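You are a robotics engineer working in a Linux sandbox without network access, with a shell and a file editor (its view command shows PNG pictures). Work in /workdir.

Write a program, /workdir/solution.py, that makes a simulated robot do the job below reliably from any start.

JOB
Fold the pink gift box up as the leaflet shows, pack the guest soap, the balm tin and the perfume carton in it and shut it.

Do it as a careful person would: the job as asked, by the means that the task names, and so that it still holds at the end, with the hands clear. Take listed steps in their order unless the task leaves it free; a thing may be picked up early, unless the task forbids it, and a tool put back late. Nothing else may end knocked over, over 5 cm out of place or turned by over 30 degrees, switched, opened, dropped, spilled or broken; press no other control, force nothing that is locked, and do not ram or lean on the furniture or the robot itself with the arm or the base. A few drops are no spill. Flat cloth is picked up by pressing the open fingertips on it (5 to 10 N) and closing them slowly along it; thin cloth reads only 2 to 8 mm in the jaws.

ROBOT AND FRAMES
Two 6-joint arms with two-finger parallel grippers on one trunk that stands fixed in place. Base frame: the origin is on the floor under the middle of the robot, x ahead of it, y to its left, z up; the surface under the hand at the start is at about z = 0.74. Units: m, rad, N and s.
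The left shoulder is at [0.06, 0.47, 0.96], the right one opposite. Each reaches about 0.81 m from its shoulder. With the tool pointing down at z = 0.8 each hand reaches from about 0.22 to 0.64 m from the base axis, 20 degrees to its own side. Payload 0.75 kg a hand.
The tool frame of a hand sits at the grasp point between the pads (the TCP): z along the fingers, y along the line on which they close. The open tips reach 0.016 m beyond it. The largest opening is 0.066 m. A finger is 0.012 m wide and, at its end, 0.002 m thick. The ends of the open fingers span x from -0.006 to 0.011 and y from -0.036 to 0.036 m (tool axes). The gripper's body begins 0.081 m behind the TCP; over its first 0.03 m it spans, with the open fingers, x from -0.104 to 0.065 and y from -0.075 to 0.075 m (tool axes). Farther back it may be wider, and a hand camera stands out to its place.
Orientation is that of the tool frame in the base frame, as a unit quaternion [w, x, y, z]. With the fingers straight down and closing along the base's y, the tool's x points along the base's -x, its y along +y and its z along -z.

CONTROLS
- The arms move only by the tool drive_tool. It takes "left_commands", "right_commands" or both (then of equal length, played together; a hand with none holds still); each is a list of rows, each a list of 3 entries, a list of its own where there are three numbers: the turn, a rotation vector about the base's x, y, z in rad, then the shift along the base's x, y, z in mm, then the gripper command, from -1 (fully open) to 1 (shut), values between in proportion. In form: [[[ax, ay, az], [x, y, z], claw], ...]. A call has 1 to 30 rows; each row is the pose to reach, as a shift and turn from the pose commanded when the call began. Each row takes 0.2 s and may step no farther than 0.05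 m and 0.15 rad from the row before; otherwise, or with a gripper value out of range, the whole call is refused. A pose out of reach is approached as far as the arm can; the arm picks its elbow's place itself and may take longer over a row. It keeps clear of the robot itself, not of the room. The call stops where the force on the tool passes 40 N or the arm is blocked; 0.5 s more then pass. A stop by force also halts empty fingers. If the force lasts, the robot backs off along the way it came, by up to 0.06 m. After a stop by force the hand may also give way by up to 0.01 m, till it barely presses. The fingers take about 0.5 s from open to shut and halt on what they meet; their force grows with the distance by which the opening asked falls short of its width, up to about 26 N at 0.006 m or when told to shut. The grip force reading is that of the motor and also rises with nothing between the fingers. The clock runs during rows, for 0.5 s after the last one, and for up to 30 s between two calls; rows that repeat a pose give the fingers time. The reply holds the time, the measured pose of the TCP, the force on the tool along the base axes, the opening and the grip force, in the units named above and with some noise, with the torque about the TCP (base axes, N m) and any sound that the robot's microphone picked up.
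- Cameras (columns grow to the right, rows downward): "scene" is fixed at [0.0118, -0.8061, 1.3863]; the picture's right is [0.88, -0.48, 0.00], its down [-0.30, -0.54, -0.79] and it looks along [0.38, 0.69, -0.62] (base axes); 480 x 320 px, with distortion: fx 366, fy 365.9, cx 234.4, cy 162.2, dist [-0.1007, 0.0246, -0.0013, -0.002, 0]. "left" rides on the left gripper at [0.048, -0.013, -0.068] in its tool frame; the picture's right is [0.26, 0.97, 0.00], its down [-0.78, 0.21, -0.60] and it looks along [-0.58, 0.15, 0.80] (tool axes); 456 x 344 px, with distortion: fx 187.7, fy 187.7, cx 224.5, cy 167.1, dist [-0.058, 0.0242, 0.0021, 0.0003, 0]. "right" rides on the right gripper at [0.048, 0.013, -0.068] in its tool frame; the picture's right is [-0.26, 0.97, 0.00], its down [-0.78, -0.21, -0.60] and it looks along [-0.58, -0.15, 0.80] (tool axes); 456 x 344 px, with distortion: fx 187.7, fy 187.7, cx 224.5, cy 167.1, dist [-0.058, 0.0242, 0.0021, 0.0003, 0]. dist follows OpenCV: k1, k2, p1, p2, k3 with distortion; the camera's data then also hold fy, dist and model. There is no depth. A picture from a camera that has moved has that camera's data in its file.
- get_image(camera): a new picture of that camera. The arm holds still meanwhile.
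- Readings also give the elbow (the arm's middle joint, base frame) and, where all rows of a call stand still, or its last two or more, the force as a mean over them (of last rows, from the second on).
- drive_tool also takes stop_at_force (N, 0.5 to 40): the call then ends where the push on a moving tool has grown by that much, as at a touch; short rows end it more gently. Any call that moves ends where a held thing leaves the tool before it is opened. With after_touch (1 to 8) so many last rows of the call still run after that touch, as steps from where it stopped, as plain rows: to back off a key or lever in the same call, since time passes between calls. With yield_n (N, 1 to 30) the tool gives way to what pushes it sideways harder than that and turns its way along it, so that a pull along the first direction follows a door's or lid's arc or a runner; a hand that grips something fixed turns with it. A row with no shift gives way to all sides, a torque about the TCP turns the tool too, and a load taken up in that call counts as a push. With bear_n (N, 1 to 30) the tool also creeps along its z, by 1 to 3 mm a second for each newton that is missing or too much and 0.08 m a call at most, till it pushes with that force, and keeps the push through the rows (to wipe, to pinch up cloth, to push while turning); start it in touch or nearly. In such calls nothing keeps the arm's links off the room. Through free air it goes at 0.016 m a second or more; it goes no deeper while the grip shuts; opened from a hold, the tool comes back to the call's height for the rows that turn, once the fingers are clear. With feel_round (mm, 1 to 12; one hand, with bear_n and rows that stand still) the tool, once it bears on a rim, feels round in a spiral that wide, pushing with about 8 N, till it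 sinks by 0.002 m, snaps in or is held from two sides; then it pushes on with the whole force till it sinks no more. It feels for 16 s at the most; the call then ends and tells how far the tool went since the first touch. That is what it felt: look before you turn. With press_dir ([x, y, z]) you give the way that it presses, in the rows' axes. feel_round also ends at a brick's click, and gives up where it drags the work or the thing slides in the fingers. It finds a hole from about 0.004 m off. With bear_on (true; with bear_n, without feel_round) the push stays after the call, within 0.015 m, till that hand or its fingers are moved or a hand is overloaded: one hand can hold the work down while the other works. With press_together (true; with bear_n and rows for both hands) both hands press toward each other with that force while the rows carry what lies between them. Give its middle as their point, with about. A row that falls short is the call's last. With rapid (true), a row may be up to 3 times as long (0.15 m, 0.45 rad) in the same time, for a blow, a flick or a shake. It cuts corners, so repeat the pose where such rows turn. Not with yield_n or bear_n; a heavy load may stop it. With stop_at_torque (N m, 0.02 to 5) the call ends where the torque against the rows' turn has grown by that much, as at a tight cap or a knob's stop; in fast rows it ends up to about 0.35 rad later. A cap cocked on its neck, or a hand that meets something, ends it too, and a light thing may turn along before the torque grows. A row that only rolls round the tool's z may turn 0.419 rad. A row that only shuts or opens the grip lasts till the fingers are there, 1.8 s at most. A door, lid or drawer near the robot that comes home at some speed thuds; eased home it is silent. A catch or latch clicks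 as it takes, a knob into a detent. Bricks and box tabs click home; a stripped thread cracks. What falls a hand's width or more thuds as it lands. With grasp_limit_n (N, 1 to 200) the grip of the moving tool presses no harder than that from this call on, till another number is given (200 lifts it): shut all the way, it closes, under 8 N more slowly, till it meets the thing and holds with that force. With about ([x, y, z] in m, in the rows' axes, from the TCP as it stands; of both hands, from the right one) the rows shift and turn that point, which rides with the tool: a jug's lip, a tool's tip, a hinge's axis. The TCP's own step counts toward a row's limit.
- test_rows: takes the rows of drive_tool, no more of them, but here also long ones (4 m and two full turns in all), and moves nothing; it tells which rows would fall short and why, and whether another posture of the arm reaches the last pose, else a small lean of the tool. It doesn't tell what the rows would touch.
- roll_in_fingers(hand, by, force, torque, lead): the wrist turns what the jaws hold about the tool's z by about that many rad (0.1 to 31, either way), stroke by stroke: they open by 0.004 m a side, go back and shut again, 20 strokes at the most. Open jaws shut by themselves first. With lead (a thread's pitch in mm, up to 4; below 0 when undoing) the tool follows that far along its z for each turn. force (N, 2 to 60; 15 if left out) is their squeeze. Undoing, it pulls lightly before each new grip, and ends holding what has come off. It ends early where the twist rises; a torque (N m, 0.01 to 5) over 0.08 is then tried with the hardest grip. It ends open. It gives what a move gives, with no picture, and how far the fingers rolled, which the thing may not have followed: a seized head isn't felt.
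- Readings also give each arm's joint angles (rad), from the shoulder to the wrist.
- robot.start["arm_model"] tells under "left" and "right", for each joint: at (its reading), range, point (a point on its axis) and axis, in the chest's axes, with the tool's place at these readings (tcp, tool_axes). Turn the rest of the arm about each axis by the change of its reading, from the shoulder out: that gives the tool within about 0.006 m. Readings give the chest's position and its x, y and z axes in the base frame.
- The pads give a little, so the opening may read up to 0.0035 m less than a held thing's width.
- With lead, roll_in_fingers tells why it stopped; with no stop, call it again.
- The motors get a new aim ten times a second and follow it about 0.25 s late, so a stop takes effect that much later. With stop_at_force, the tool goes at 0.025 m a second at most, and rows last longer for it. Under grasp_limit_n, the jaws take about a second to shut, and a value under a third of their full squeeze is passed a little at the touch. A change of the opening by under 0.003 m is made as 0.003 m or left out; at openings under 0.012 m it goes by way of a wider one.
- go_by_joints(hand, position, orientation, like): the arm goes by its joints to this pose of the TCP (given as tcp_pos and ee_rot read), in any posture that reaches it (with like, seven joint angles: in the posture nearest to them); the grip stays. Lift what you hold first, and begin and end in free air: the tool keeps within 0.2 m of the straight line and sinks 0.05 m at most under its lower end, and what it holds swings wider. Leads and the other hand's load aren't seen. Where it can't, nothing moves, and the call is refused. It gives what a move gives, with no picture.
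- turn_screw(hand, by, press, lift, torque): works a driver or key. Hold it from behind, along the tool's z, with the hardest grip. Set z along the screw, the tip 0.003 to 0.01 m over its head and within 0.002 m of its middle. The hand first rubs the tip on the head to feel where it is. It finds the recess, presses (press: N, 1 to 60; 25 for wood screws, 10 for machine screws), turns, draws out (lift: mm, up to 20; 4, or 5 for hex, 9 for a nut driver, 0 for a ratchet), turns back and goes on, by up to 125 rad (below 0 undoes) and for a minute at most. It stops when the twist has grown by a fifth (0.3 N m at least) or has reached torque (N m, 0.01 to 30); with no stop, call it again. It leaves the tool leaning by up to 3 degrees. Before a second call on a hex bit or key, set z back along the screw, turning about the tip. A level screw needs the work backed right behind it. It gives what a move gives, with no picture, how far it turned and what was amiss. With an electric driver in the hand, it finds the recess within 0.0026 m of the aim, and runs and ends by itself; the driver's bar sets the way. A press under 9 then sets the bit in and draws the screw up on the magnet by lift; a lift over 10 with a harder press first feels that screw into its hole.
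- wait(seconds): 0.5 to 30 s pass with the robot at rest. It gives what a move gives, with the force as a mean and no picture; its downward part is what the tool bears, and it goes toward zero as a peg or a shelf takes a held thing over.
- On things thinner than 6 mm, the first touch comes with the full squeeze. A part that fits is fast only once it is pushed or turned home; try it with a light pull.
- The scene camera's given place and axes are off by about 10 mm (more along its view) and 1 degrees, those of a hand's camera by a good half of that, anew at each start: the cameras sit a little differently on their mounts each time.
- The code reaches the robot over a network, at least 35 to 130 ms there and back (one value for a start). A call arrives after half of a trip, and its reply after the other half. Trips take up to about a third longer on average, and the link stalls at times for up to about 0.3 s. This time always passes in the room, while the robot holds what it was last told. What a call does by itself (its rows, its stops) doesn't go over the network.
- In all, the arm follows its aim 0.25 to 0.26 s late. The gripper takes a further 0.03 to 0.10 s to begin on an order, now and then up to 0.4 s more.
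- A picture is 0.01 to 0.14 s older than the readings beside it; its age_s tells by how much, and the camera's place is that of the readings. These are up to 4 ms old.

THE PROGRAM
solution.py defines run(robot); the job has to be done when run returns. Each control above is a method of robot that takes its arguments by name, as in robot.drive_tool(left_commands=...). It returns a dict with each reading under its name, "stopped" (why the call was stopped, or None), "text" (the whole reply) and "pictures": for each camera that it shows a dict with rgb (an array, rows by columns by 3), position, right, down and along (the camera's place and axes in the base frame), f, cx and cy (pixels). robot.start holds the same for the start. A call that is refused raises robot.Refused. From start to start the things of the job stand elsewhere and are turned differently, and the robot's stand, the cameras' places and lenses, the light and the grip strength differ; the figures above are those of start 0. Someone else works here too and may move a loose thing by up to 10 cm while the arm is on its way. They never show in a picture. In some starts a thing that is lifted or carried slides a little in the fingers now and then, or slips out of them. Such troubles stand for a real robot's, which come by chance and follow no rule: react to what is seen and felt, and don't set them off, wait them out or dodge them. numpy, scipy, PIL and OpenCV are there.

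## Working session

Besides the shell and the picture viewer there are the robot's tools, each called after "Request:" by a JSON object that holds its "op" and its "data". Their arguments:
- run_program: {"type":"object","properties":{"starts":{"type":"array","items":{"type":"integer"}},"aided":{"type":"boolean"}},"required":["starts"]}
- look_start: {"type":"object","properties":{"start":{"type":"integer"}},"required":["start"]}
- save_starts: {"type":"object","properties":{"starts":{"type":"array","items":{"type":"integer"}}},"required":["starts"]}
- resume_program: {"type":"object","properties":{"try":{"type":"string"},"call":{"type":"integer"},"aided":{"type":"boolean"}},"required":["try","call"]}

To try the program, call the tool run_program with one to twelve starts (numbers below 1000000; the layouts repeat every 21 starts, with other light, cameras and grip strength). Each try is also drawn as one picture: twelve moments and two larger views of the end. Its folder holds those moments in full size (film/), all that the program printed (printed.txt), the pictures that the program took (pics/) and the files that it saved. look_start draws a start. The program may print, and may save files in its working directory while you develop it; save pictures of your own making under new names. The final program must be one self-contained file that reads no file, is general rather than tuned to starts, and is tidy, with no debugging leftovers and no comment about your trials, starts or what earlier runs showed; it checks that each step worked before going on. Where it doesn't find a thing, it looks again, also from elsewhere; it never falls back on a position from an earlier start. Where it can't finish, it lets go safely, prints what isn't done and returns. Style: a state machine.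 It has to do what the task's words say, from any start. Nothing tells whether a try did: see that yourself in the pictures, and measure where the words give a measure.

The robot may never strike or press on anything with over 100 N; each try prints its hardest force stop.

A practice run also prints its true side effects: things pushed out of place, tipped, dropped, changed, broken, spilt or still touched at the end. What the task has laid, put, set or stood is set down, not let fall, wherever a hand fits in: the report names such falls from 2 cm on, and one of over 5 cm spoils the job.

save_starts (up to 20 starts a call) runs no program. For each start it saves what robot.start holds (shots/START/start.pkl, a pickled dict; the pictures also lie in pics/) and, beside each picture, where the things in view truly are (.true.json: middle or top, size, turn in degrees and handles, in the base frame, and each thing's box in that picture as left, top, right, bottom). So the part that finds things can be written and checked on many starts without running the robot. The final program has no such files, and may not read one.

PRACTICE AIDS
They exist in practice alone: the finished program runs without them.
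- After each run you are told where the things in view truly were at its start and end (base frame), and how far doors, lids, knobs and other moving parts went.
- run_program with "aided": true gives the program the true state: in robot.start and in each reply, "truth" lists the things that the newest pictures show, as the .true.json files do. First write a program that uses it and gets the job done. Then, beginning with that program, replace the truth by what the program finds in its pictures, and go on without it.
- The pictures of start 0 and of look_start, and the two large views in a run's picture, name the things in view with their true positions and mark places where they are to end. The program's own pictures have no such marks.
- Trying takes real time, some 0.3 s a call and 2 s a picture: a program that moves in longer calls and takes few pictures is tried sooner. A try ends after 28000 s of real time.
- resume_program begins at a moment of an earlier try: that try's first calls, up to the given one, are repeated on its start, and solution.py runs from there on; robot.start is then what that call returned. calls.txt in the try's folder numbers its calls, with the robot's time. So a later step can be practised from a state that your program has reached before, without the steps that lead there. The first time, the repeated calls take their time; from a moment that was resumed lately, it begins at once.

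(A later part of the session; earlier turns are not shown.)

```bash
cd /workdir && cat src/50_job.py
```

```text
# ---------------------------------------------------------------- the job

# Viewpoints (distance, tilt, spin, lean, ahead) from which the arms are calibrated.
HIGH_VIEWS = ((520, 50, 0, 10, 0), (520, 5, -80, 0, 20), (380, 20, -45, 0, 0),
              (330, 15, 0, 10, 0), (400, 35, 50, 10, 0))
LOW_VIEWS = ((290, 38, 0, 0, 0), (250, 55, 0, 5, 0), (230, 30, 45, 5, 0), (220, 8, 80, 0, 0),
             (220, 5, 0, 0, 0), (270, -15, -70, 0, 15), (220, 10, -90, 0, 0), (240, 30, -60, 0, 0))
# Spots (ahead, to the hand's own side) that are looked at when a gift is missing.
SEARCH_SPOTS = (380, 330), (380, 170), (450, 450), (520, 250)

ENDS = 1, -1
SIDES, FRONT_EARS, BACK_EARS = ([(name, end) for end in ENDS]
                                for name in ("side", "front ear", "back ear"))
FRONT = ["front", "top", "inner"]
LOCKED = dict(zip(SIDES + FRONT_EARS + FRONT, (89, 89, 90, 90, 89, 84, 95)))

FIRST_STATES = "sides", "hook", "tuck", "back", "wings", "flap"     # of the six stages
NEED_ROOM = "ears", "hook", "front", "tuck", "wings", "flap", "back", "shut"
HARD_GRIP, EDGE_GRIP = 200, 9
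LIGHT_GRIPS = 6, 7.5, 9, 9      # one after the other, while the jaws' own friction stalls them
PRESS = 22      # a fingertip's push that keeps the box from sliding


class Job:
    """The state machine: each state is a method that does one step and names the next state.

    survey -> clear -> drag -> sharpen -> sides -> ears
    -> advance -> clear -> turn -> hook -> front
    -> advance -> clear -> turn -> tuck
    -> advance -> clear -> turn -> back
    -> advance -> clear -> turn -> wings
    -> advance -> clear -> turn -> flap -> pack -> shut -> done

    A state names itself again until it has seen or felt that its step worked.
    Trouble leads to recover, and from there back to the state that had it.
    """

    def __init__(self, robot):
        self.rig = Rig(robot)
        self.right, self.left = self.arms = self.rig.arms
        self.room, self.box, self.stages = Room(), None, []
        self.gifts, self.packed, self.sightings = {}, set(), []
        self.unsure = []        # the creases that the present step may change
        self.dip = {arm: CARD for arm in self.arms}     # how low a tip has to go to meet an edge
        self.ground = {arm: 0.0 for arm in self.arms}   # the height at which it feels the table
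        self.state, self.troubled = "survey", None
        self.tries, self.alarms = Counter(), Counter()

    def run(self):
        try:
            while self.state != "done":
                self.state = self.step()
            print("The box is folded, packed and shut.")
        except Exception as reason:     # whatever it is, the hands have to let go
            print(f"Gave up: {reason}. Not done: {', '.join(self.undone())}.")
        self.let_go()

    def undone(self):
        folded = self.box is not None and self.walls_stand() and self.box["flap"] >= 48
        return (["folding the box"] * (not folded)
                + ["packing the " + gift.name for gift in GIFTS if gift not in self.packed]
                + ["shutting the lid"])

    def step(self):
        """Run the present state; a box that has slid out of the hands' room is first put back."""
        if self.state != "recover":
            self.troubled, self.unsure = self.state, []
        try:
            if self.state in NEED_ROOM and not self.has_room(8, 16):
                return "turn"
            return getattr(self, self.state)()
        except Trouble as trouble:
            print(f"Trouble at '{self.state}': {trouble}")
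            return "recover"

    def recover(self):
        """Take the hands away, look at the box afresh and try the step again."""
        self.attempt("getting out of trouble", 25)
        self.let_go()
        if self.troubled != "survey":
            self.look(*self.unsure)
        return self.troubled

    def attempt(self, what, limit):
        """Count a try at something, and give up when there were too many."""
        self.tries[what] += 1
        if self.tries[what] > limit:
            raise GiveUp(f"{limit} tries failed at {what}")

    # ---- moving

    def other(self, arm):
        return self.left if arm is self.right else self.right

    def hand_at(self, end):
        return self.right if facing(self.right, self.box.place[2]) == end else self.left

    def go(self, arm, *way, **options):
        """Move a hand through poses in the world; the other one, if it is idle, makes way."""
        other = self.other(arm)
        balls = np.array([hand_balls(pose) for pose in way])[:, :, None] - hand_balls(other.goal())
        gap = (norm(balls, axis=-1) - HAND_BALLS[:, 3] - HAND_BALLS[:, 3:]).min()
        if gap < 40 and other.goal().p[2] > 130:
            self.rest(other)
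        self.rig.move({arm: way}, **options)

    def work(self, arm, *way, **options):
        """Move a hand through poses in the box frame."""
        self.go(arm, *self.on_box(arm, way), **options)

    def work_both(self, *ways, step):
        self.rig.move({arm: self.on_box(arm, way) for arm, way in zip(self.arms, ways)}, step)

    def on_box(self, arm, way):
        return [pose.at(self.box.place).raised(self.ground[arm]) for pose in way]

    def shortfall(self, arm):
        """How far a hand is from where it was told to be, in the box frame."""
        return (arm.goal().p - arm.pose().p) @ Rz(self.box.place[2])

    def resting(self, arm):
        return viewpoint(arm, V(380, -330 * arm.side, 0), 420, 10, lean=10)

    def rising(self, arm, height=100):
        pose = arm.goal()
        return [pose, pose.raised(max(height - pose.p[2], 0))]

    def rest(self, *arms):
        self.rig.move({arm: self.rising(arm) + [self.resting(arm)] for arm in arms})

    def let_go(self):
        """Release what is pinched, back the fingers out the way they point and rest the arms."""
        for arm in sorted(self.arms, key=lambda arm: norm(arm.row.force)):
            pose = arm.pose().opened(min(arm.width + 12, FULL_OPEN) * (arm.width > 1))
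            ways = [pose.shifted(-70 * pose.R[:, 2]).raised(10), pose.raised(70)]
            if pose.p[2] < 130:
                with suppress(Trouble):
                    away = max(ways, key=lambda way: min(self.room.margin(arm, way), 10))
                    self.rig.move({arm: [pose, pose, pose, away]}, 12)
        for arm in self.arms:
            with suppress(Trouble):
                self.rest(arm)
            with suppress(Trouble):
                self.rig.jump(arm, self.resting(arm))

    def hover(self, arm, pose):
        """Go to a pose over the box and see from there that the box hasn't moved."""
        self.work(arm, pose, pose, grasp_limit_n=HARD_GRIP)
        self.check_box(arm)

    def pin(self, arm, pose, force):
        """Hold the card down with the fingertips."""
        self.hover(arm, pose.raised(70))
        self.work(arm, pose, pose.pushing(z=-force), step=12)

    def check_pinch(self, arm, what):
        if not 1 < arm.width < 5:
            raise Trouble(f"the {what} isn't in the fingers")

    # ---- looking

    def check_box(self, arm):
        """See that the box hasn't moved; each alarm in a state makes the test more lenient."""
        limit = 0.05 + 0.03 * self.alarms[self.state]
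        if misfit([self.rig.picture(arm)], self.box, self.room.leaflet) > limit:
            self.alarms[self.state] += 1
            raise Trouble("the box isn't where it was")

    def look(self, *unsure, at=(0, 20, 10)):
        """Measure the box from both hands; if the fit is poor, again from farther off."""
        for search, distance, tilt in ((False, 300, 38), (True, 420, 40), (True, 480, 30)):
            target = placed(V(at), self.box.place)[0]
            self.rig.move({arm: self.rising(arm) + [self.outlook(arm, target, distance, tilt)]
                           for arm in self.arms})
            if self.measure([panel.name for panel in PANELS[1:]] if search else unsure, search):
                return
        raise Trouble("the box doesn't look as it should")

    def outlook(self, arm, target, distance, tilt):
        """A viewpoint on the target at which the hand has room."""
        poses = [viewpoint(arm, target, distance, tilt, lean=lean) for lean in (8, 0, 20, -10, 30)]
        return max(poses, key=lambda pose: min(self.room.margin(arm, pose), 30))

    def pictures(self):
        return [self.rig.picture(arm) for arm in self.arms]

    def measure(self, unsure, search=False):
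        """Fit the box to new pictures; tell if it fits."""
        views = self.pictures()
        box = measure_box(views, self.box, unsure, search)
        good = misfit(views, box, self.room.leaflet) < 0.04
        if good:
            self.box = box
        return good

    def tour(self, arm, viewpoints, margin):
        """Pictures of the blank from those viewpoints at which the hand has room."""
        views = []
        for numbers in viewpoints:
            pose = viewpoint(arm, placed(V((0, 25, 0)), self.box.place)[0], *numbers)
            if self.room.margin(arm, pose) > margin:
                self.go(arm, pose, pose)
                views.append(self.rig.picture(arm))
        self.rest(arm)
        return views

    def calibrate(self, views):
        """Calibrate the arms on these and the earlier views of the blank."""
        turn, origin = Rz(self.box.place[2]), self.box.place * V(1, 1, 0)
        group = [(view, (view.eye - origin) @ turn, turn.T @ view.axes)
                 for view in views if locate_camera(view, self.box)]
        if any(sum(view.arm is arm for view, _, _ in group) < 2 for arm in self.arms):
            raise Trouble("the flat box isn't seen well enough")
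        self.box, miss = fit_arms(self.arms, self.sightings + [group])
        if miss > 2.5:
            raise Trouble("the pictures of the flat box disagree")
        self.sightings.append(group)

    def find_gifts(self, missing, views=()):
        """Find the gifts in the views at hand, and in new ones from more and more places."""
        for spot in (None, *SEARCH_SPOTS):
            if spot:
                targets = {arm: V(*spot, 0) * V(1, -arm.side, 1) for arm in self.arms}
                self.rig.move({arm: self.rising(arm, 160) + [self.outlook(arm, target, 420, 10)]
                               for arm, target in targets.items()})
                views = [*views, *self.pictures()]
            likeness = 0.35 if spot == SEARCH_SPOTS[-1] else 0.58
            found = {gift: find_gift(views, gift, self.room, likeness) for gift in missing}
            self.gifts.update({gift: place for gift, place in found.items() if place is not None})
            missing = [gift for gift in missing if found[gift] is None]
            if not missing:
                return
        raise Trouble(f"the {missing[0].name} is nowhere to be seen")

    def spot_gift(self, arm, gift):
        """Measure a gift under the hand; tell if it is there."""
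        place = find_gift([self.rig.picture(arm)], gift, self.room)
        if place is not None:
            self.gifts[gift] = place
        return place is not None

    # ---- handling the gifts

    def gift_hand(self, gift):
        return self.right if gift is CARTON else self.left

    def holds(self, arm, gift):
        return abs(arm.width - gift.width) < 5

    def check_gift(self, arm, gift):
        if not self.holds(arm, gift):
            raise Trouble(f"the {gift.name} isn't in the fingers")

    def pick(self, arm, gift, goal=None):
        """Take a light hold of a gift where it is seen to lie; gives the grip and its frame."""
        for height in (70, 70, 95, 120):
            grip, place = choose_grip(self.room, arm, gift, self.gifts[gift], goal)
            self.go(arm, *[grip.at(place).raised(height).opened(FULL_OPEN)] * 2)
            if not self.spot_gift(arm, gift):
                self.find_gifts([gift])
                continue
            shift = wrap(self.gifts[gift] - place, V(1e4, 1e4, 180)) * V(1, 1, gift is not TIN)
            if norm(shift) < 15:
                break
        else:
            raise Trouble(f"the {gift.name} isn't where it was seen")
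        pose = grip.at(place + shift)
        self.go(arm, pose.raised(25).opened(FULL_OPEN), pose.opened(gift.width + 18), step=15)
        for limit in LIGHT_GRIPS:
            if arm.width > gift.width + 1:
                self.go(arm, pose, pose, pose, grasp_limit_n=limit)
        self.check_gift(arm, gift)
        return grip, place + shift

    def carry_height(self, gift, start, goal):
        """How high a gift must be lifted for it and the hand to clear what is on the way."""
        others = [placed(gift_corners(g), self.gifts[g]) for g in GIFTS if g is not gift]
        things = np.vstack([self.box.edges()[0]] + others)
        aside = cKDTree(np.linspace(start[:2], goal[:2], 40)).query(things[:, :2])[0]
        headroom = np.interp(aside, (55, 60, 130, 131), (0, 50, 50, 500))
        return 14 + np.max(things[:, 2] - headroom, initial=0)

    def put(self, arm, gift, grip, start, goal, floor=0):
        """Carry a gift to a goal and set it down; in trouble, take it back."""
        lifted = grip.raised(self.carry_height(gift, start, goal))
        try:
            self.go(arm, lifted.at(start), lifted.at(goal), carrying=True, step=20)
            self.check_gift(arm, gift)
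            if floor:
                self.check_box(arm)
        except Trouble:
            if self.holds(arm, gift):
                self.go(arm, *self.rising(arm, lifted.p[2]), lifted.at(start))
                self.set_down(arm, grip.at(start), 16)
            raise
        self.gifts[gift] = goal
        self.set_down(arm, grip.at(goal).raised(floor), 7 if floor else 16)

    def set_down(self, arm, pose, play):
        """Lower a gift, open the jaws by play and lift the hand off it."""
        self.go(arm, pose.raised(6), pose, pose, carrying=True, step=12)
        pose = pose.opened(arm.width + play)
        self.go(arm, pose, pose, pose)
        self.go(arm, pose.raised(50), *[pose.raised(70).opened(FULL_OPEN)] * 3,
                grasp_limit_n=HARD_GRIP)

    def keep_out(self):
        """A tree of the points that the box and the hands will cover in the stages to come."""
        boxes = [self.box] + [stage.box.moved(before.box.place)
                              for before, stage in zip(self.stages, self.stages[1:])]
        return cKDTree(np.vstack([swept(self.room, *pair) for pair in zip(boxes, self.stages)]))

    def put_aside(self, arm, gift, grip, place):
        """Lay a held gift where it is out of the way."""
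        others = [self.gifts[other] for other in GIFTS if other is not gift]
        spot = choose_spot(self.room, self.keep_out(), arm, grip, gift, place, others)
        self.put(arm, gift, grip, place, spot)
        if not self.spot_gift(arm, gift):
            self.find_gifts([gift])
        self.rest(arm)

    # ---- getting ready for a stage

    def survey(self):
        """Find the blank, calibrate the arms on it, map the table and plan the stages."""
< truncated lines 326-543 >
...0)],
                  step=12)
        self.check_pinch(arm, name)
        self.box[ear] = sprung_back(angle - 8)
        self.work(arm, *[ear_grip(arm, end, way, a) for a in np.linspace(angle, 104, 4)])
        free = ear_grip(arm, end, way, 104).opened(36)
        self.work(arm, free, free, free, free.raised(60))

    # ---- second stage: the front wall

    def hook(self):
        """Crease the top of the front wall beforehand, so that it will hook over the ears."""
        right, left = self.arms
        if self.box["top"] + self.box["inner"] > 62:
            return "front"
        self.attempt("creasing the top of the front wall", 6)
        self.unsure = ["top", "front"]
        if self.box["top"] + self.box["inner"] < 12:
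            self.prise(right, TOP_LEAF)
        self.pin(left, TOP_LEAF.pin(left), 20)
        self.slip_under(right, TOP_LEAF)
        self.swing(right, TOP_LEAF, 50)
        narrow = TOP_LEAF._replace(width=0)
        self.slip_under(right, narrow, height=7, force=0.5)
        self.swing(right, narrow, 155, radius=0.52, extra=3, last_tilt=42)
        self.box["top"] = 74
        self.look("top", "front", at=TOP_LEAF.sight())
        return "hook"

    def walls_stand(self):
        return min(self.box[name] for name in SIDES + ["front"]) > 78

    def front(self):
        """Roll the front wall over the ears and lock it; a click tells that it is locked."""
        if self.walls_stand() and self.rig.clicks:
            self.box.update(LOCKED)
            return "advance"
        self.attempt("locking the front wall", 5)
        self.unsure, self.rig.clicks = FRONT + SIDES, 0
        if self.walls_stand():
            self.hover(self.right, front_grip(self.right).opened(50).raised(50))
            self.work(self.right, front_grip(self.right).opened(50))
        else:
            if self.box["front"] < 8:
                self.lift_front()
            self.roll()
        self.lock()
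        self.box.update(LOCKED)
        self.look(*self.unsure)
        return "front"

    def lift_front(self):
        """Give the front wall a first bend by lifting it by the inner wall."""
        right, left = self.arms
        self.pin(left, touch(left, (25, 36, 4), -90, 44), 18)
        self.work(right, nip(right, 0, 30, 70), nip(right, 0, 30), step=20)
        self.work(right, *[nip(right, 0)] * 4, *[nip(right, a, force=3) for a in (10, 20, 30, 38)],
                  step=10)
        self.work(right, nip(right, 14), *[nip(right, 14, 30)] * 3, nip(right, 14, 30, 60), step=20)
        self.box["front"] = 12
        self.look("front", at=(0, -30, 10))

    def roll(self):
        """Stand the front wall up and hook its top over one ear, then over the other."""
        right, left = self.arms
        self.reach_over_side(1)
        self.work(right, before_front(right, -150, 45), before_front(right, -135, 10))
        self.work(right, before_front(right, -115, 2), before_front(right, -100, 2),
                  before_front(right, -88, 3).pushing(y=2), front_push(right, 22, 3),
                  front_push(right, 40, 4), front_push(right, 55, 4.5), step=8)
        self.draw_side(1)
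        self.work(right, front_push(right, 60, 4.5), front_push(right, 75, 5),
                  front_push(right, 88, 6.5), step=8)
        self.work(right, *[front_roll(right, -22, 30, 10, 20).pushing(y=5.5)] * 2, step=5)
        self.work(right, *[front_roll(right, -22, 30, 0, 20).pushing(y=4, z=-12)] * 2, step=5)
        self.release_side(1)
        self.reach_over_side(-1)
        self.work(right, *[front_roll(right, -22, 30, 8, 20).pushing(y=5.5)] * 2, step=5)
        self.draw_side(-1)
        self.work(right, front_roll(right, -12, 30).pushing(y=4, z=-3),
                  front_roll(right, 5, 28).pushing(y=1, z=-10), step=5)
        self.release_side(-1)
        self.rest(left)
        for dip, height in ((22, 24), (40, 21), (60, 20), (75, 18)):
            self.work(right, *[front_roll(right, dip, height).pushing(z=-12)] * 2, step=4)

    def reach_over_side(self, end):
        """Set the left hand astride a side wall, with its inner tip pinning the floor."""
        self.work(self.left, brace(end, FULL_OPEN, 75))
        self.work(self.left, brace(end, FULL_OPEN), brace(end, FULL_OPEN, force=PRESS), step=12)

    def draw_side(self, end):
        """Close the left jaws until the side wall stands upright."""
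        # Drawing the left wall drags the tip toward the shoulder, which adds to its push.
        forces = np.linspace(PRESS, PRESS - 7 * (end < 0), 9)
        widths = np.r_[np.linspace(FULL_OPEN, 39, 8), 39]
        self.work(self.left, *[brace(end, width, force=f) for width, f in zip(widths, forces)])

    def release_side(self, end):
        way = (39, 4), (44, 7), (52, 8), (60, 8), (60, 75)
        self.work(self.left, *[brace(end, width, height) for width, height in way], step=20)

    def lock(self):
        """Pinch the inner wall against the front wall until its tabs snap into their slots."""
        right = self.right
        pinch = touch(right, (0, -50, 13), 90, 0)
        low = pinch.raised(-6.5)
        self.work(right, *[pinch] * 5, step=20)
        for _ in range(4):
            if right.width < DOUBLE_WALL:
                break
            self.work(right, *[pinch.opened(26)] * 3, *[low.opened(26).pushing(z=-5)] * 2)
            self.work(right, *[low] * 4)
        closed = right.width < DOUBLE_WALL
        self.work(right, *[pinch.raised(-1).pushing(z=-6)] * 2)
        self.work(right, *[pinch.opened(60)] * 4, pinch.opened(60).raised(77), step=20)
        if closed and not self.rig.clicks:
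            rim, above = rim_hold(right), rim_hold(right, z=75)
            self.work(right, above)
            self.work(right, rim, *[rim.pushing(z=-14)] * 2, above, step=10)

    # ---- third stage: the back ears

    def tuck(self):
        """Crease the back ears fully against the side walls, so that they clear the back wall."""
        for end in ENDS:
            if self.box["back ear", end] < 86:
                self.attempt("creasing the back ears", 6)
                flat = self.squeeze_ear(self.hand_at(end), end)
                self.look()
                self.box["back ear", end] = 90 if flat else 80
                return "tuck"
        return "advance"

    def squeeze_ear(self, arm, end):
        """Close the jaws over a corner; tell if they felt the ear lie flat on the side wall."""
        angles = np.linspace(74, 172, 9)
        wide, shut = ear_squeeze(arm, end, 74, 18), ear_squeeze(arm, end, 172).opened(0)
        self.pin(self.other(arm), floor_pin(self.other(arm), end), 14)
        self.work(arm, wide.raised(45), grasp_limit_n=HARD_GRIP)
        self.work(arm, wide, *[ear_squeeze(arm, end, a, -2) for a in angles], shut, shut, step=15)
        flat = 4 < arm.width < 11
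        self.work(arm, *[ear_squeeze(arm, end, a, 12) for a in angles[:0:-1]],
                  ear_squeeze(arm, end, 90, 12).raised(45))
        return flat

    # ---- fourth stage: the back wall

    def back(self):
        """Fold the back wall up, then open the lid so wide that it can be pressed on the table."""
        right, left = self.arms
        if 8 < self.box["back"] + self.box["lid"] < 25:
            return "advance"
        self.attempt("folding the back wall", 5)
        self.unsure = ["back", "lid"]
        grip = front_grip(right)
        self.hover(right, grip.opened(34).raised(50))
        self.work(right, grip.opened(34), *[grip] * 4, step=20)
        if self.box["back"] + self.box["lid"] < 16:
            self.raise_back()
        self.work(right, grip.pushing(z=-10))
        way = [lid_pull(left, back) for back in np.linspace(60, 9, 6)]
        self.work(left, way[0].raised(80))
        self.work(left, *way, *way[::-1], step=10)
        self.work(right, grip, *[grip.opened(34)] * 3, grip.opened(34).raised(50))
        self.box.update({"back": 19, "lid": 0})
        self.look("back", "lid", at=(0, 50, 40))
        return "back"

    def raise_back(self):
        """Tip the held box to get a finger under the lid, and push until the back wall stands."""
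        right, left = self.arms
        grip = front_grip(right)
        self.work(right, front_grip(right, 8), front_grip(right, 16), step=5)
        self.work(left, behind_lid(left, 285, 120), behind_lid(left, 265, 50),
                  behind_lid(left, 245, 12), behind_lid(left, 200, 14), step=20)
        self.work(right, front_grip(right, 8), grip, grip.pushing(z=-10), step=5)
        way = [lid_push(left, back, lid, out, force=1.5) for back, lid, out in (
            (15, 8, 100), (30, 8, 85), (45, 8, 65), (60, 8, 55), (80, 10, 50), (90, 22, 50))]
        self.work(left, *way, way[-1], step=12)
        self.work(left, *[pose.pushing() for pose in way[:0:-1]],
                  behind_lid(left, 255, 70), behind_lid(left, 245, 165), step=20)

    # ---- fifth stage: the lid's wings

    def wings(self):
        """Crease the lid's wings so far that they spring back to upright."""
        for end in ENDS:
            if self.box["wing", end] < 80:
                self.fold_on_lid(self.hand_at(end), wing_leaf(end, self.stages[0].lean), 178)
                return "wings"
        return "advance"

    def fold_on_lid(self, arm, leaf, angle):
        """Crease a wing or the flap, while the other hand rocks the lid down onto the table."""
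        self.attempt("folding the " + spoken(leaf.name), 6)
        self.unsure = [leaf.name, "back"]
        other, slope = self.other(arm), self.box["back"] + self.box["lid"]
        arc = [leaf.pin(other, a, 7) for a in np.linspace(slope + 10, 12, 4)]
        self.hover(other, leaf.over_slope(other))
        self.work(other, *arc, step=8)
        self.slip_under(arm, leaf, height=7, force=0)
        self.work(other, leaf.pin(other), leaf.pin(other).pushing(z=-18), step=4)
        self.swing(arm, leaf, angle, extra=2)
        self.work(other, leaf.pin(other), *arc[::-1], step=4)
        self.work(other, leaf.over_slope(other))
        self.box[leaf.name] = sprung_back(angle)
        self.look(*self.unsure, at=leaf.sight())

    # ---- last stage: the lid's flap, the gifts and shutting

    def flap(self):
        """Crease the lid's flap only part way: its spring is what will hold the lid shut."""
        if self.box["flap"] < 48:
            self.fold_on_lid(self.left, FLAP_LEAF, 125)
            return "flap"
        return "pack"

    def pack(self):
        """Lay the next gift in its berth and see that it lies there."""
        gift = next((gift for gift in GIFTS if gift not in self.packed), None)
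        if gift is None:
            return "shut"
        self.attempt("packing the " + gift.name, 7)
        arm = self.gift_hand(gift)
        self.rest(*self.arms)
        berth = placed(V(BERTH[gift]), self.box.place)[0] + self.box.place[2] * UP
        grip, place = self.pick(arm, gift, berth)
        if carry_room(self.room, arm, grip, berth) <= 10:
            self.put_aside(arm, gift, grip, place)
            return "pack"
        self.put(arm, gift, grip, place, berth, CARD)
        quality, place = fit_gift([self.rig.picture(arm)], gift, berth)
        if quality < 0.55 or norm((place - berth)[:2]) > 18:
            raise Trouble(f"the {gift.name} doesn't lie in its place in the box")
        self.go(arm, *self.rising(arm, 160))
        self.packed.add(gift)
        self.look(at=(0, 30, 40))
        return "pack"

    def shut(self):
        """Shut the lid, and see with the hands off it that it stays shut."""
        if self.box["back"] > 80 and self.box["back"] + self.box["lid"] > 172:
            return "done"
        self.attempt("shutting the lid", 6)
        self.unsure = ["back", "lid", "flap"]
        self.raise_lid()
        self.lower_lid()
        self.box.update({"back": 88, "lid": 92, "flap": 88})
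        self.look("back", "lid", at=(0, 0, 30))
        return "shut"

    def raise_lid(self):
        """While the right hand holds the box, the left swings the lid half over and keeps it so."""
        right, left = self.arms
        back, lid = max(self.box["back"], 30), max(self.box["lid"], 5)
        self.hover(right, rim_hold(right, z=75))
        self.work(right, rim_hold(right), rim_hold(right).pushing(z=-16), step=10)
        self.work(left, behind_lid(left, 250, 150), behind_lid(left, 245, 50),
                  behind_lid(left, 225, 12), grasp_limit_n=HARD_GRIP)
        self.work(left, behind_lid(left, 178, 13), lid_push(left, 15, lid, 75),
                  lid_push(left, back, lid, off=10), step=12)
        backs = np.linspace(back + 10, 90, 4)
        widths = np.interp(backs + lid, (25, 50, 65, 95), (0, 30, 46, 62))
        way = [lid_push(left, a, lid, width=width, force=1.4) for a, width in zip(backs, widths)]
        way += [lid_push(left, 90, a, width=62, force=2) for a in (max(lid, 25), 50)]
        self.work(left, *way, step=8)
        self.work(left, lid_push(left, 90, 51, width=62))
        self.work(right, rim_hold(right), rim_hold(right, -43, 52), rim_hold(right, -80, 53),
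                  before_flap(right, -95, 80), step=10)
        self.work(right, viewpoint(right, V(0, -20, 40), 230, 55, lean=5))
        self.box.update({"back": 90, "lid": 51})
        self.measure(["back", "lid"])

    def lower_lid(self):
        """The left hand presses the lid down as the right guides the flap behind the front wall."""
        right, left = self.arms
        pose = left.pose()
        tip = pose.p + pose.R @ V(2.5, -pose.width / 2 - 1, TIP) - self.box.place * V(1, 1, 0)
        tip = tip @ Rz(self.box.place[2]) - V(0, WALL_Y, 42.5)

        def hold(angle, forward=0, down=0):
            return straddle(left, angle, tip[0], norm(tip[1:])).pushing(y=-forward, z=-down)

        self.work(left, hold(64), hold(64), step=5)
        self.box.update({"back": 90, "lid": 64})
        self.measure(["back", "lid"])
        lid, flap = self.box["lid"] + self.box["back"] - 90, self.box["flap"]
        self.work(right, before_flap(right, -95, 80))
        self.work(right, flap_push(right, lid, flap, off=10), flap_push(right, lid, flap), step=5)
        self.work_both([flap_push(right, lid, a, 4) for a in (78, 92, 106)],
                       [hold(64, force) for force in (0, 0, 1, 2, 3)], step=4)
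        self.work_both([flap_push(right, a, 106, 4) for a in np.linspace(lid, 77, 9)],
                       [hold(64 + (79 - lid) * t, 3, t) for t in np.linspace(0, 1, 9)], step=100)
        self.work_both([before_flap(right, -48, 47).pushing(y=3), before_flap(right, -56, 50),
                        before_flap(right, -70, 58)],
                       [hold(84, 3, 5), hold(84, 3, 5), hold(86, 1, 5), hold(88, 0, 5)], step=4)
        self.work(right, before_flap(right, -110, 80))
        self.work(left, hold(90, 0, 6), step=5)
        self.work(left, hold(90), hold(82), step=2)


def run(robot):
    Job(robot).run()
```

```bash
cd /workdir && sed -n 322,548p src/50_job.py
```

```text
    # ---- getting ready for a stage

    def survey(self):
        """Find the blank, calibrate the arms on it, map the table and plan the stages."""
        self.attempt("finding the things", 3)
        for arm in sorted(self.arms, key=lambda arm: arm.side * arm.pose().p[1]):
            self.rig.jump(arm, self.resting(arm))
        aside, scene = self.pictures(), self.rig.picture()
        self.rig.move({arm: [viewpoint(arm, V(390, -60, 0), 480, 40, lean=10)]
                       for arm in self.arms})
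        views = self.pictures()
        self.box, self.sightings = find_blank(views + [scene]), []
        self.rest(self.left)
        for arm in self.arms:
            views += self.tour(arm, HIGH_VIEWS, 15)
            fit_mount(arm, [view for view in views if view.arm is arm])
        self.calibrate(views)
        views += aside
        for view in views:
            view.eye, view.axes = view.arm.eye(view.joints)
        if locate_camera(scene, self.box):
            views.append(scene)
        self.room = Room(find_table(views))
        self.room.leaflet = find_leaflet(views, self.box, self.room)
        self.find_gifts(GIFTS, views)
        self.stages = plan_stages(self.room, self.arms, self.box)
        return "clear"

    def clear(self):
        """Put aside any gift that is hard to get at or lies where the box or the hands will be."""
        keep_out = self.keep_out()
        for gift in sorted(GIFTS, key=lambda gift: -self.gifts[gift][0]):
            place, arm = self.gifts[gift], self.gift_hand(gift)
            handy = self.room.margin(arm, gift_grip(arm).at(turned_alike(gift, place))).max() > 20
            if (gift_room(keep_out, gift, place) < 20 or not handy) and self.tries[gift] < 5:
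                self.tries[gift] += 1
                self.put_aside(arm, gift, *self.pick(arm, gift))
                return "clear"
        return "drag" if len(self.stages) == len(FIRST_STATES) else "turn"

    def has_room(self, loss, enough):
        """Whether the hands have enough room for the stage, or nearly as much as was planned."""
        stage = self.stages[0]
        planned, actual = (min(self.room.margin(arm, pose.at(place)) for arm, pose in stage.poses)
                           for place in (stage.box.place, self.box.place))
        return actual > min(planned - loss, enough)

    def in_place(self):
        off = wrap(self.box.place - self.stages[0].box.place, V(1e4, 1e4, 360))
        return self.has_room(5, 20) and norm(off[:2]) < 20 and abs(off[2]) < 6

    def drag(self):
        """Slide the flat blank into place under the fingertips of both hands."""
        self.look()
        if self.in_place():
            return "sharpen"
        self.attempt("sliding the flat box into place", 7)
        start = self.box.place
        places = [place for place in route(self.room, self.box, self.stages[0].box.place)
                  if abs(place[2] - start[2]) < 56]
        turn = places[-1][2] - start[2]
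        places = V(start, *places, places[-1] + np.clip(turn, -4, 4) * UP)
        ways = drag_poses(self.room, self.arms, places)
        for arm, poses in ways.items():
            pulls = 4.5 * unit(np.diff([pose.p for pose in poses], axis=0)) - 7 * UP
            self.go(arm, poses[0].raised(40))
            ways[arm] = [poses[0], poses[0].pushing(z=-7), poses[0].pushing(*pulls[0]),
                         *[pose.pushing(*pull) for pose, pull in zip(poses[1:], pulls)],
                         poses[-1].pushing(z=-7), poses[-1], poses[-1].raised(50)]
        self.rig.move(ways, step=12, abreast=True)
        self.box = self.box.moved(places[-2])
        return "drag"

    def sharpen(self):
        """Calibrate again from close by, in postures like those of the work."""
        self.attempt("calibrating the arms", 3)
        self.rest(self.left)
        self.calibrate([view for arm in self.arms for view in self.tour(arm, LOW_VIEWS, 20)])
        self.look()
        return "sides"

    def advance(self):
        """Leave a finished stage, and see whether the gifts still lie where they did."""
        self.rest(*self.arms)
        views = self.pictures()
        for gift in GIFTS:
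            place = find_gift(views, gift, self.room)
            if place is not None and norm((place - self.gifts[gift])[:2]) > 25:
                self.gifts[gift] = place
        self.stages.pop(0)
        return "clear"

    def turn(self):
        """Carry the box by a side wall to the place of the stage."""
        if self.in_place():
            return FIRST_STATES[-len(self.stages)]
        self.attempt("turning the box", 24)
        places = [self.box.place] + route(self.room, self.box, self.stages[0].box.place)
        usual = self.left if wrap((places[1][2] + places[-1][2]) / 2) < 15 else self.right
        arm, end, grip = max(
            ((arm, end, side_grip(arm, end, self.box["side", end]))
             for arm, end in product((usual, self.other(usual)), (-1, 1))),
            key=lambda choice: min(*self.room.margin(choice[0], choice[2].at(places)), 18))
        self.rest(self.other(arm))
        self.hover(arm, grip.opened(30).raised(50))
        self.work(arm, grip.opened(30), grip, grip, grip, step=20)
        self.check_pinch(arm, "side wall")
        self.go(arm, *[grip.raised(3).at(place) for place in places], step=15)
        self.box = self.box.moved(places[-1])
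        self.work(arm, grip, *[grip.opened(30)] * 3, grip.opened(30).raised(50))
        self.look(*[("side", end)] * (not self.walls_stand()))
        return "turn"

    # ---- folding a panel that lies flat

    def prise(self, arm, leaf):
        """Give a flat panel a first bend, enough to get a fingertip under its edge."""
        self.hover(arm, leaf.lever(arm, 0, 6, leaf.depth + 10).raised(67))
        for inset, lift in leaf.levers:
            self.lever(arm, leaf, inset, lift)
        self.box[leaf.name] = 8
        self.look(leaf.name, at=leaf.sight())
        if self.box[leaf.name] < 3:
            raise Trouble(f"the {spoken(leaf.name)} still lies flat")

    def lever(self, arm, leaf, inset, lift):
        """One fingertip stands inside the hinge while the other lifts the edge by friction."""
        width = leaf.depth + inset - 1

        def pressing(tilt, opening=0, force=PRESS):
            pose = leaf.lever(arm, inset, tilt, max(width, opening))
            return pose.opened(opening).pushing(z=-force)

        while self.room.margin(arm, pressing(-lift).at(self.box.place)) < 8 and lift > 18:
            lift -= 2
        level = np.degrees(self.dip[arm] / width)
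        down = leaf.lever(arm, inset, level, width + 7)
        self.work(arm, *[down.raised(20)] * 2, down, down.pushing(z=-4), step=8)
        for level in (level, level - 1):
            self.work(arm, *[pressing(level, width - 3, 5)] * 3, grasp_limit_n=EDGE_GRIP)
            # An outer tip that sticks on the table draws the hand outward as the jaws close.
            drawn = self.shortfall(arm)[:2] @ cs(leaf.azimuth)
            if arm.width + drawn < width + 2.3:
                break
        inset -= np.clip(drawn - 1.5, 0, 5)
        self.ground[arm] = np.clip(self.ground[arm] - 0.6 * (self.shortfall(arm)[2] + 0.5), -2, 3)
        self.work(arm, *[pressing(level, width - 3)] * 3,
                  *map(pressing, np.linspace(level, -lift, 8)))
        held = arm.width > 0.85 * leaf.depth
        free = pressing(-4, width + 7)
        self.work(arm, pressing(-4), free, free, free, free.pushing(), free.pushing().raised(20))
        if not held:
            self.dip[arm] = np.clip(self.dip[arm] + (-0.5 if drawn > 2 else 0.35), 1, 5)
            raise Trouble(f"the edge of the {spoken(leaf.name)} slipped off the finger")

    def slip_under(self, arm, leaf, height=3, force=1.5):
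        """Slip a fingertip under a panel's raised edge; a little higher if it drags."""
        depth = leaf.depth
        self.work(arm, leaf.wedge(arm, depth + 14, 60), leaf.wedge(arm, depth + 12, 15),
                  grasp_limit_n=HARD_GRIP)
        under = leaf.wedge(arm, depth - 10, height, force)
        self.work(arm, leaf.wedge(arm, depth + 10, height), under, step=5)
        if self.shortfall(arm)[:2] @ cs(leaf.azimuth) > 6:
            self.work(arm, *[under.raised(2)] * 2)

    def swing(self, arm, leaf, angle, radius=0.7, extra=0, last_tilt=25):
        """Fold a panel over by an angle with the fingertip that is under it; it springs back."""
        depth = leaf.depth
        way = []
        for a in np.linspace(20, angle, 14):
            force = 1.5 + a / 60 + np.interp(a, (130, 145), (0, extra))
            tilt = np.interp(a, (50, 110), (42, last_tilt))
            share = np.interp(a, (45, 90), (0.7, radius))
            way.append(leaf.under(arm, a, share * depth, force, tilt))
        self.work(arm, *way[:5], step=8)
        shifts = np.linspace(np.clip(self.shortfall(arm), -8, 8), ZERO, 10)
        self.work(arm, *map(Pose.shifted, way[4:], shifts), step=8)
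        self.work(arm, *[pose.pushing() for pose in way[:1:-1]], leaf.wedge(arm, depth + 10, 70),
                  step=15)

    # ---- first stage: the side walls and their ears

    def sides(self):
        """Fold the side walls up."""
        for end in ENDS:
            if self.box["side", end] < 58:
                self.fold_side(self.hand_at(end), side_leaf(end), 141)
                return "sides"
        return "ears"

    def fold_side(self, arm, leaf, angle):
        """Crease a side wall by swinging it over by an angle, while the other hand pins the box."""
        self.attempt("folding the " + spoken(leaf.name), 10)
        self.unsure = [leaf.name]
        if self.box[leaf.name] < 10:
            self.prise(arm, leaf)
        self.pin(self.other(arm), leaf.pin(self.other(arm)), 18)
        self.slip_under(arm, leaf)
        self.swing(arm, leaf, angle)
        self.box[leaf.name] = sprung_back(angle)
        self.look(leaf.name, at=leaf.sight())

    def ears(self):
        """Turn the four ears in."""
        for end in ENDS:
            for name, way, angle in (("front ear", -1, 155), ("back ear", 1, 150)):
                if self.box[name, end] < 62:
                    self.attempt("folding the ears", 9)
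                    self.fold_ear(self.hand_at(end), (name, end), way, angle)
                    self.look(("side", end))
                    return "ears"
        return "advance"

    def fold_ear(self, arm, ear, way, angle):
        """Pinch an ear and turn it in by an angle; it springs back."""
        name, end = ear
        grip = ear_grip(arm, end, way, self.box[ear], self.box["side", end])
        self.unsure = [ear, ("side", end)]
        self.hover(arm, grip.opened(30).raised(60))
        self.work(arm, grip.opened(30), grip, grip, grip, step=20)
        self.check_pinch(arm, name)
        self.work(arm, *[ear_grip(arm, end, way, a) for a in np.linspace(self.box[ear], angle, 10)],
                  step=12)
        self.check_pinch(arm, name)
        self.box[ear] = sprung_back(angle - 8)
        self.work(arm, *[ear_grip(arm, end, way, a) for a in np.linspace(angle, 104, 4)])
        free = ear_grip(arm, end, way, 104).opened(36)
```

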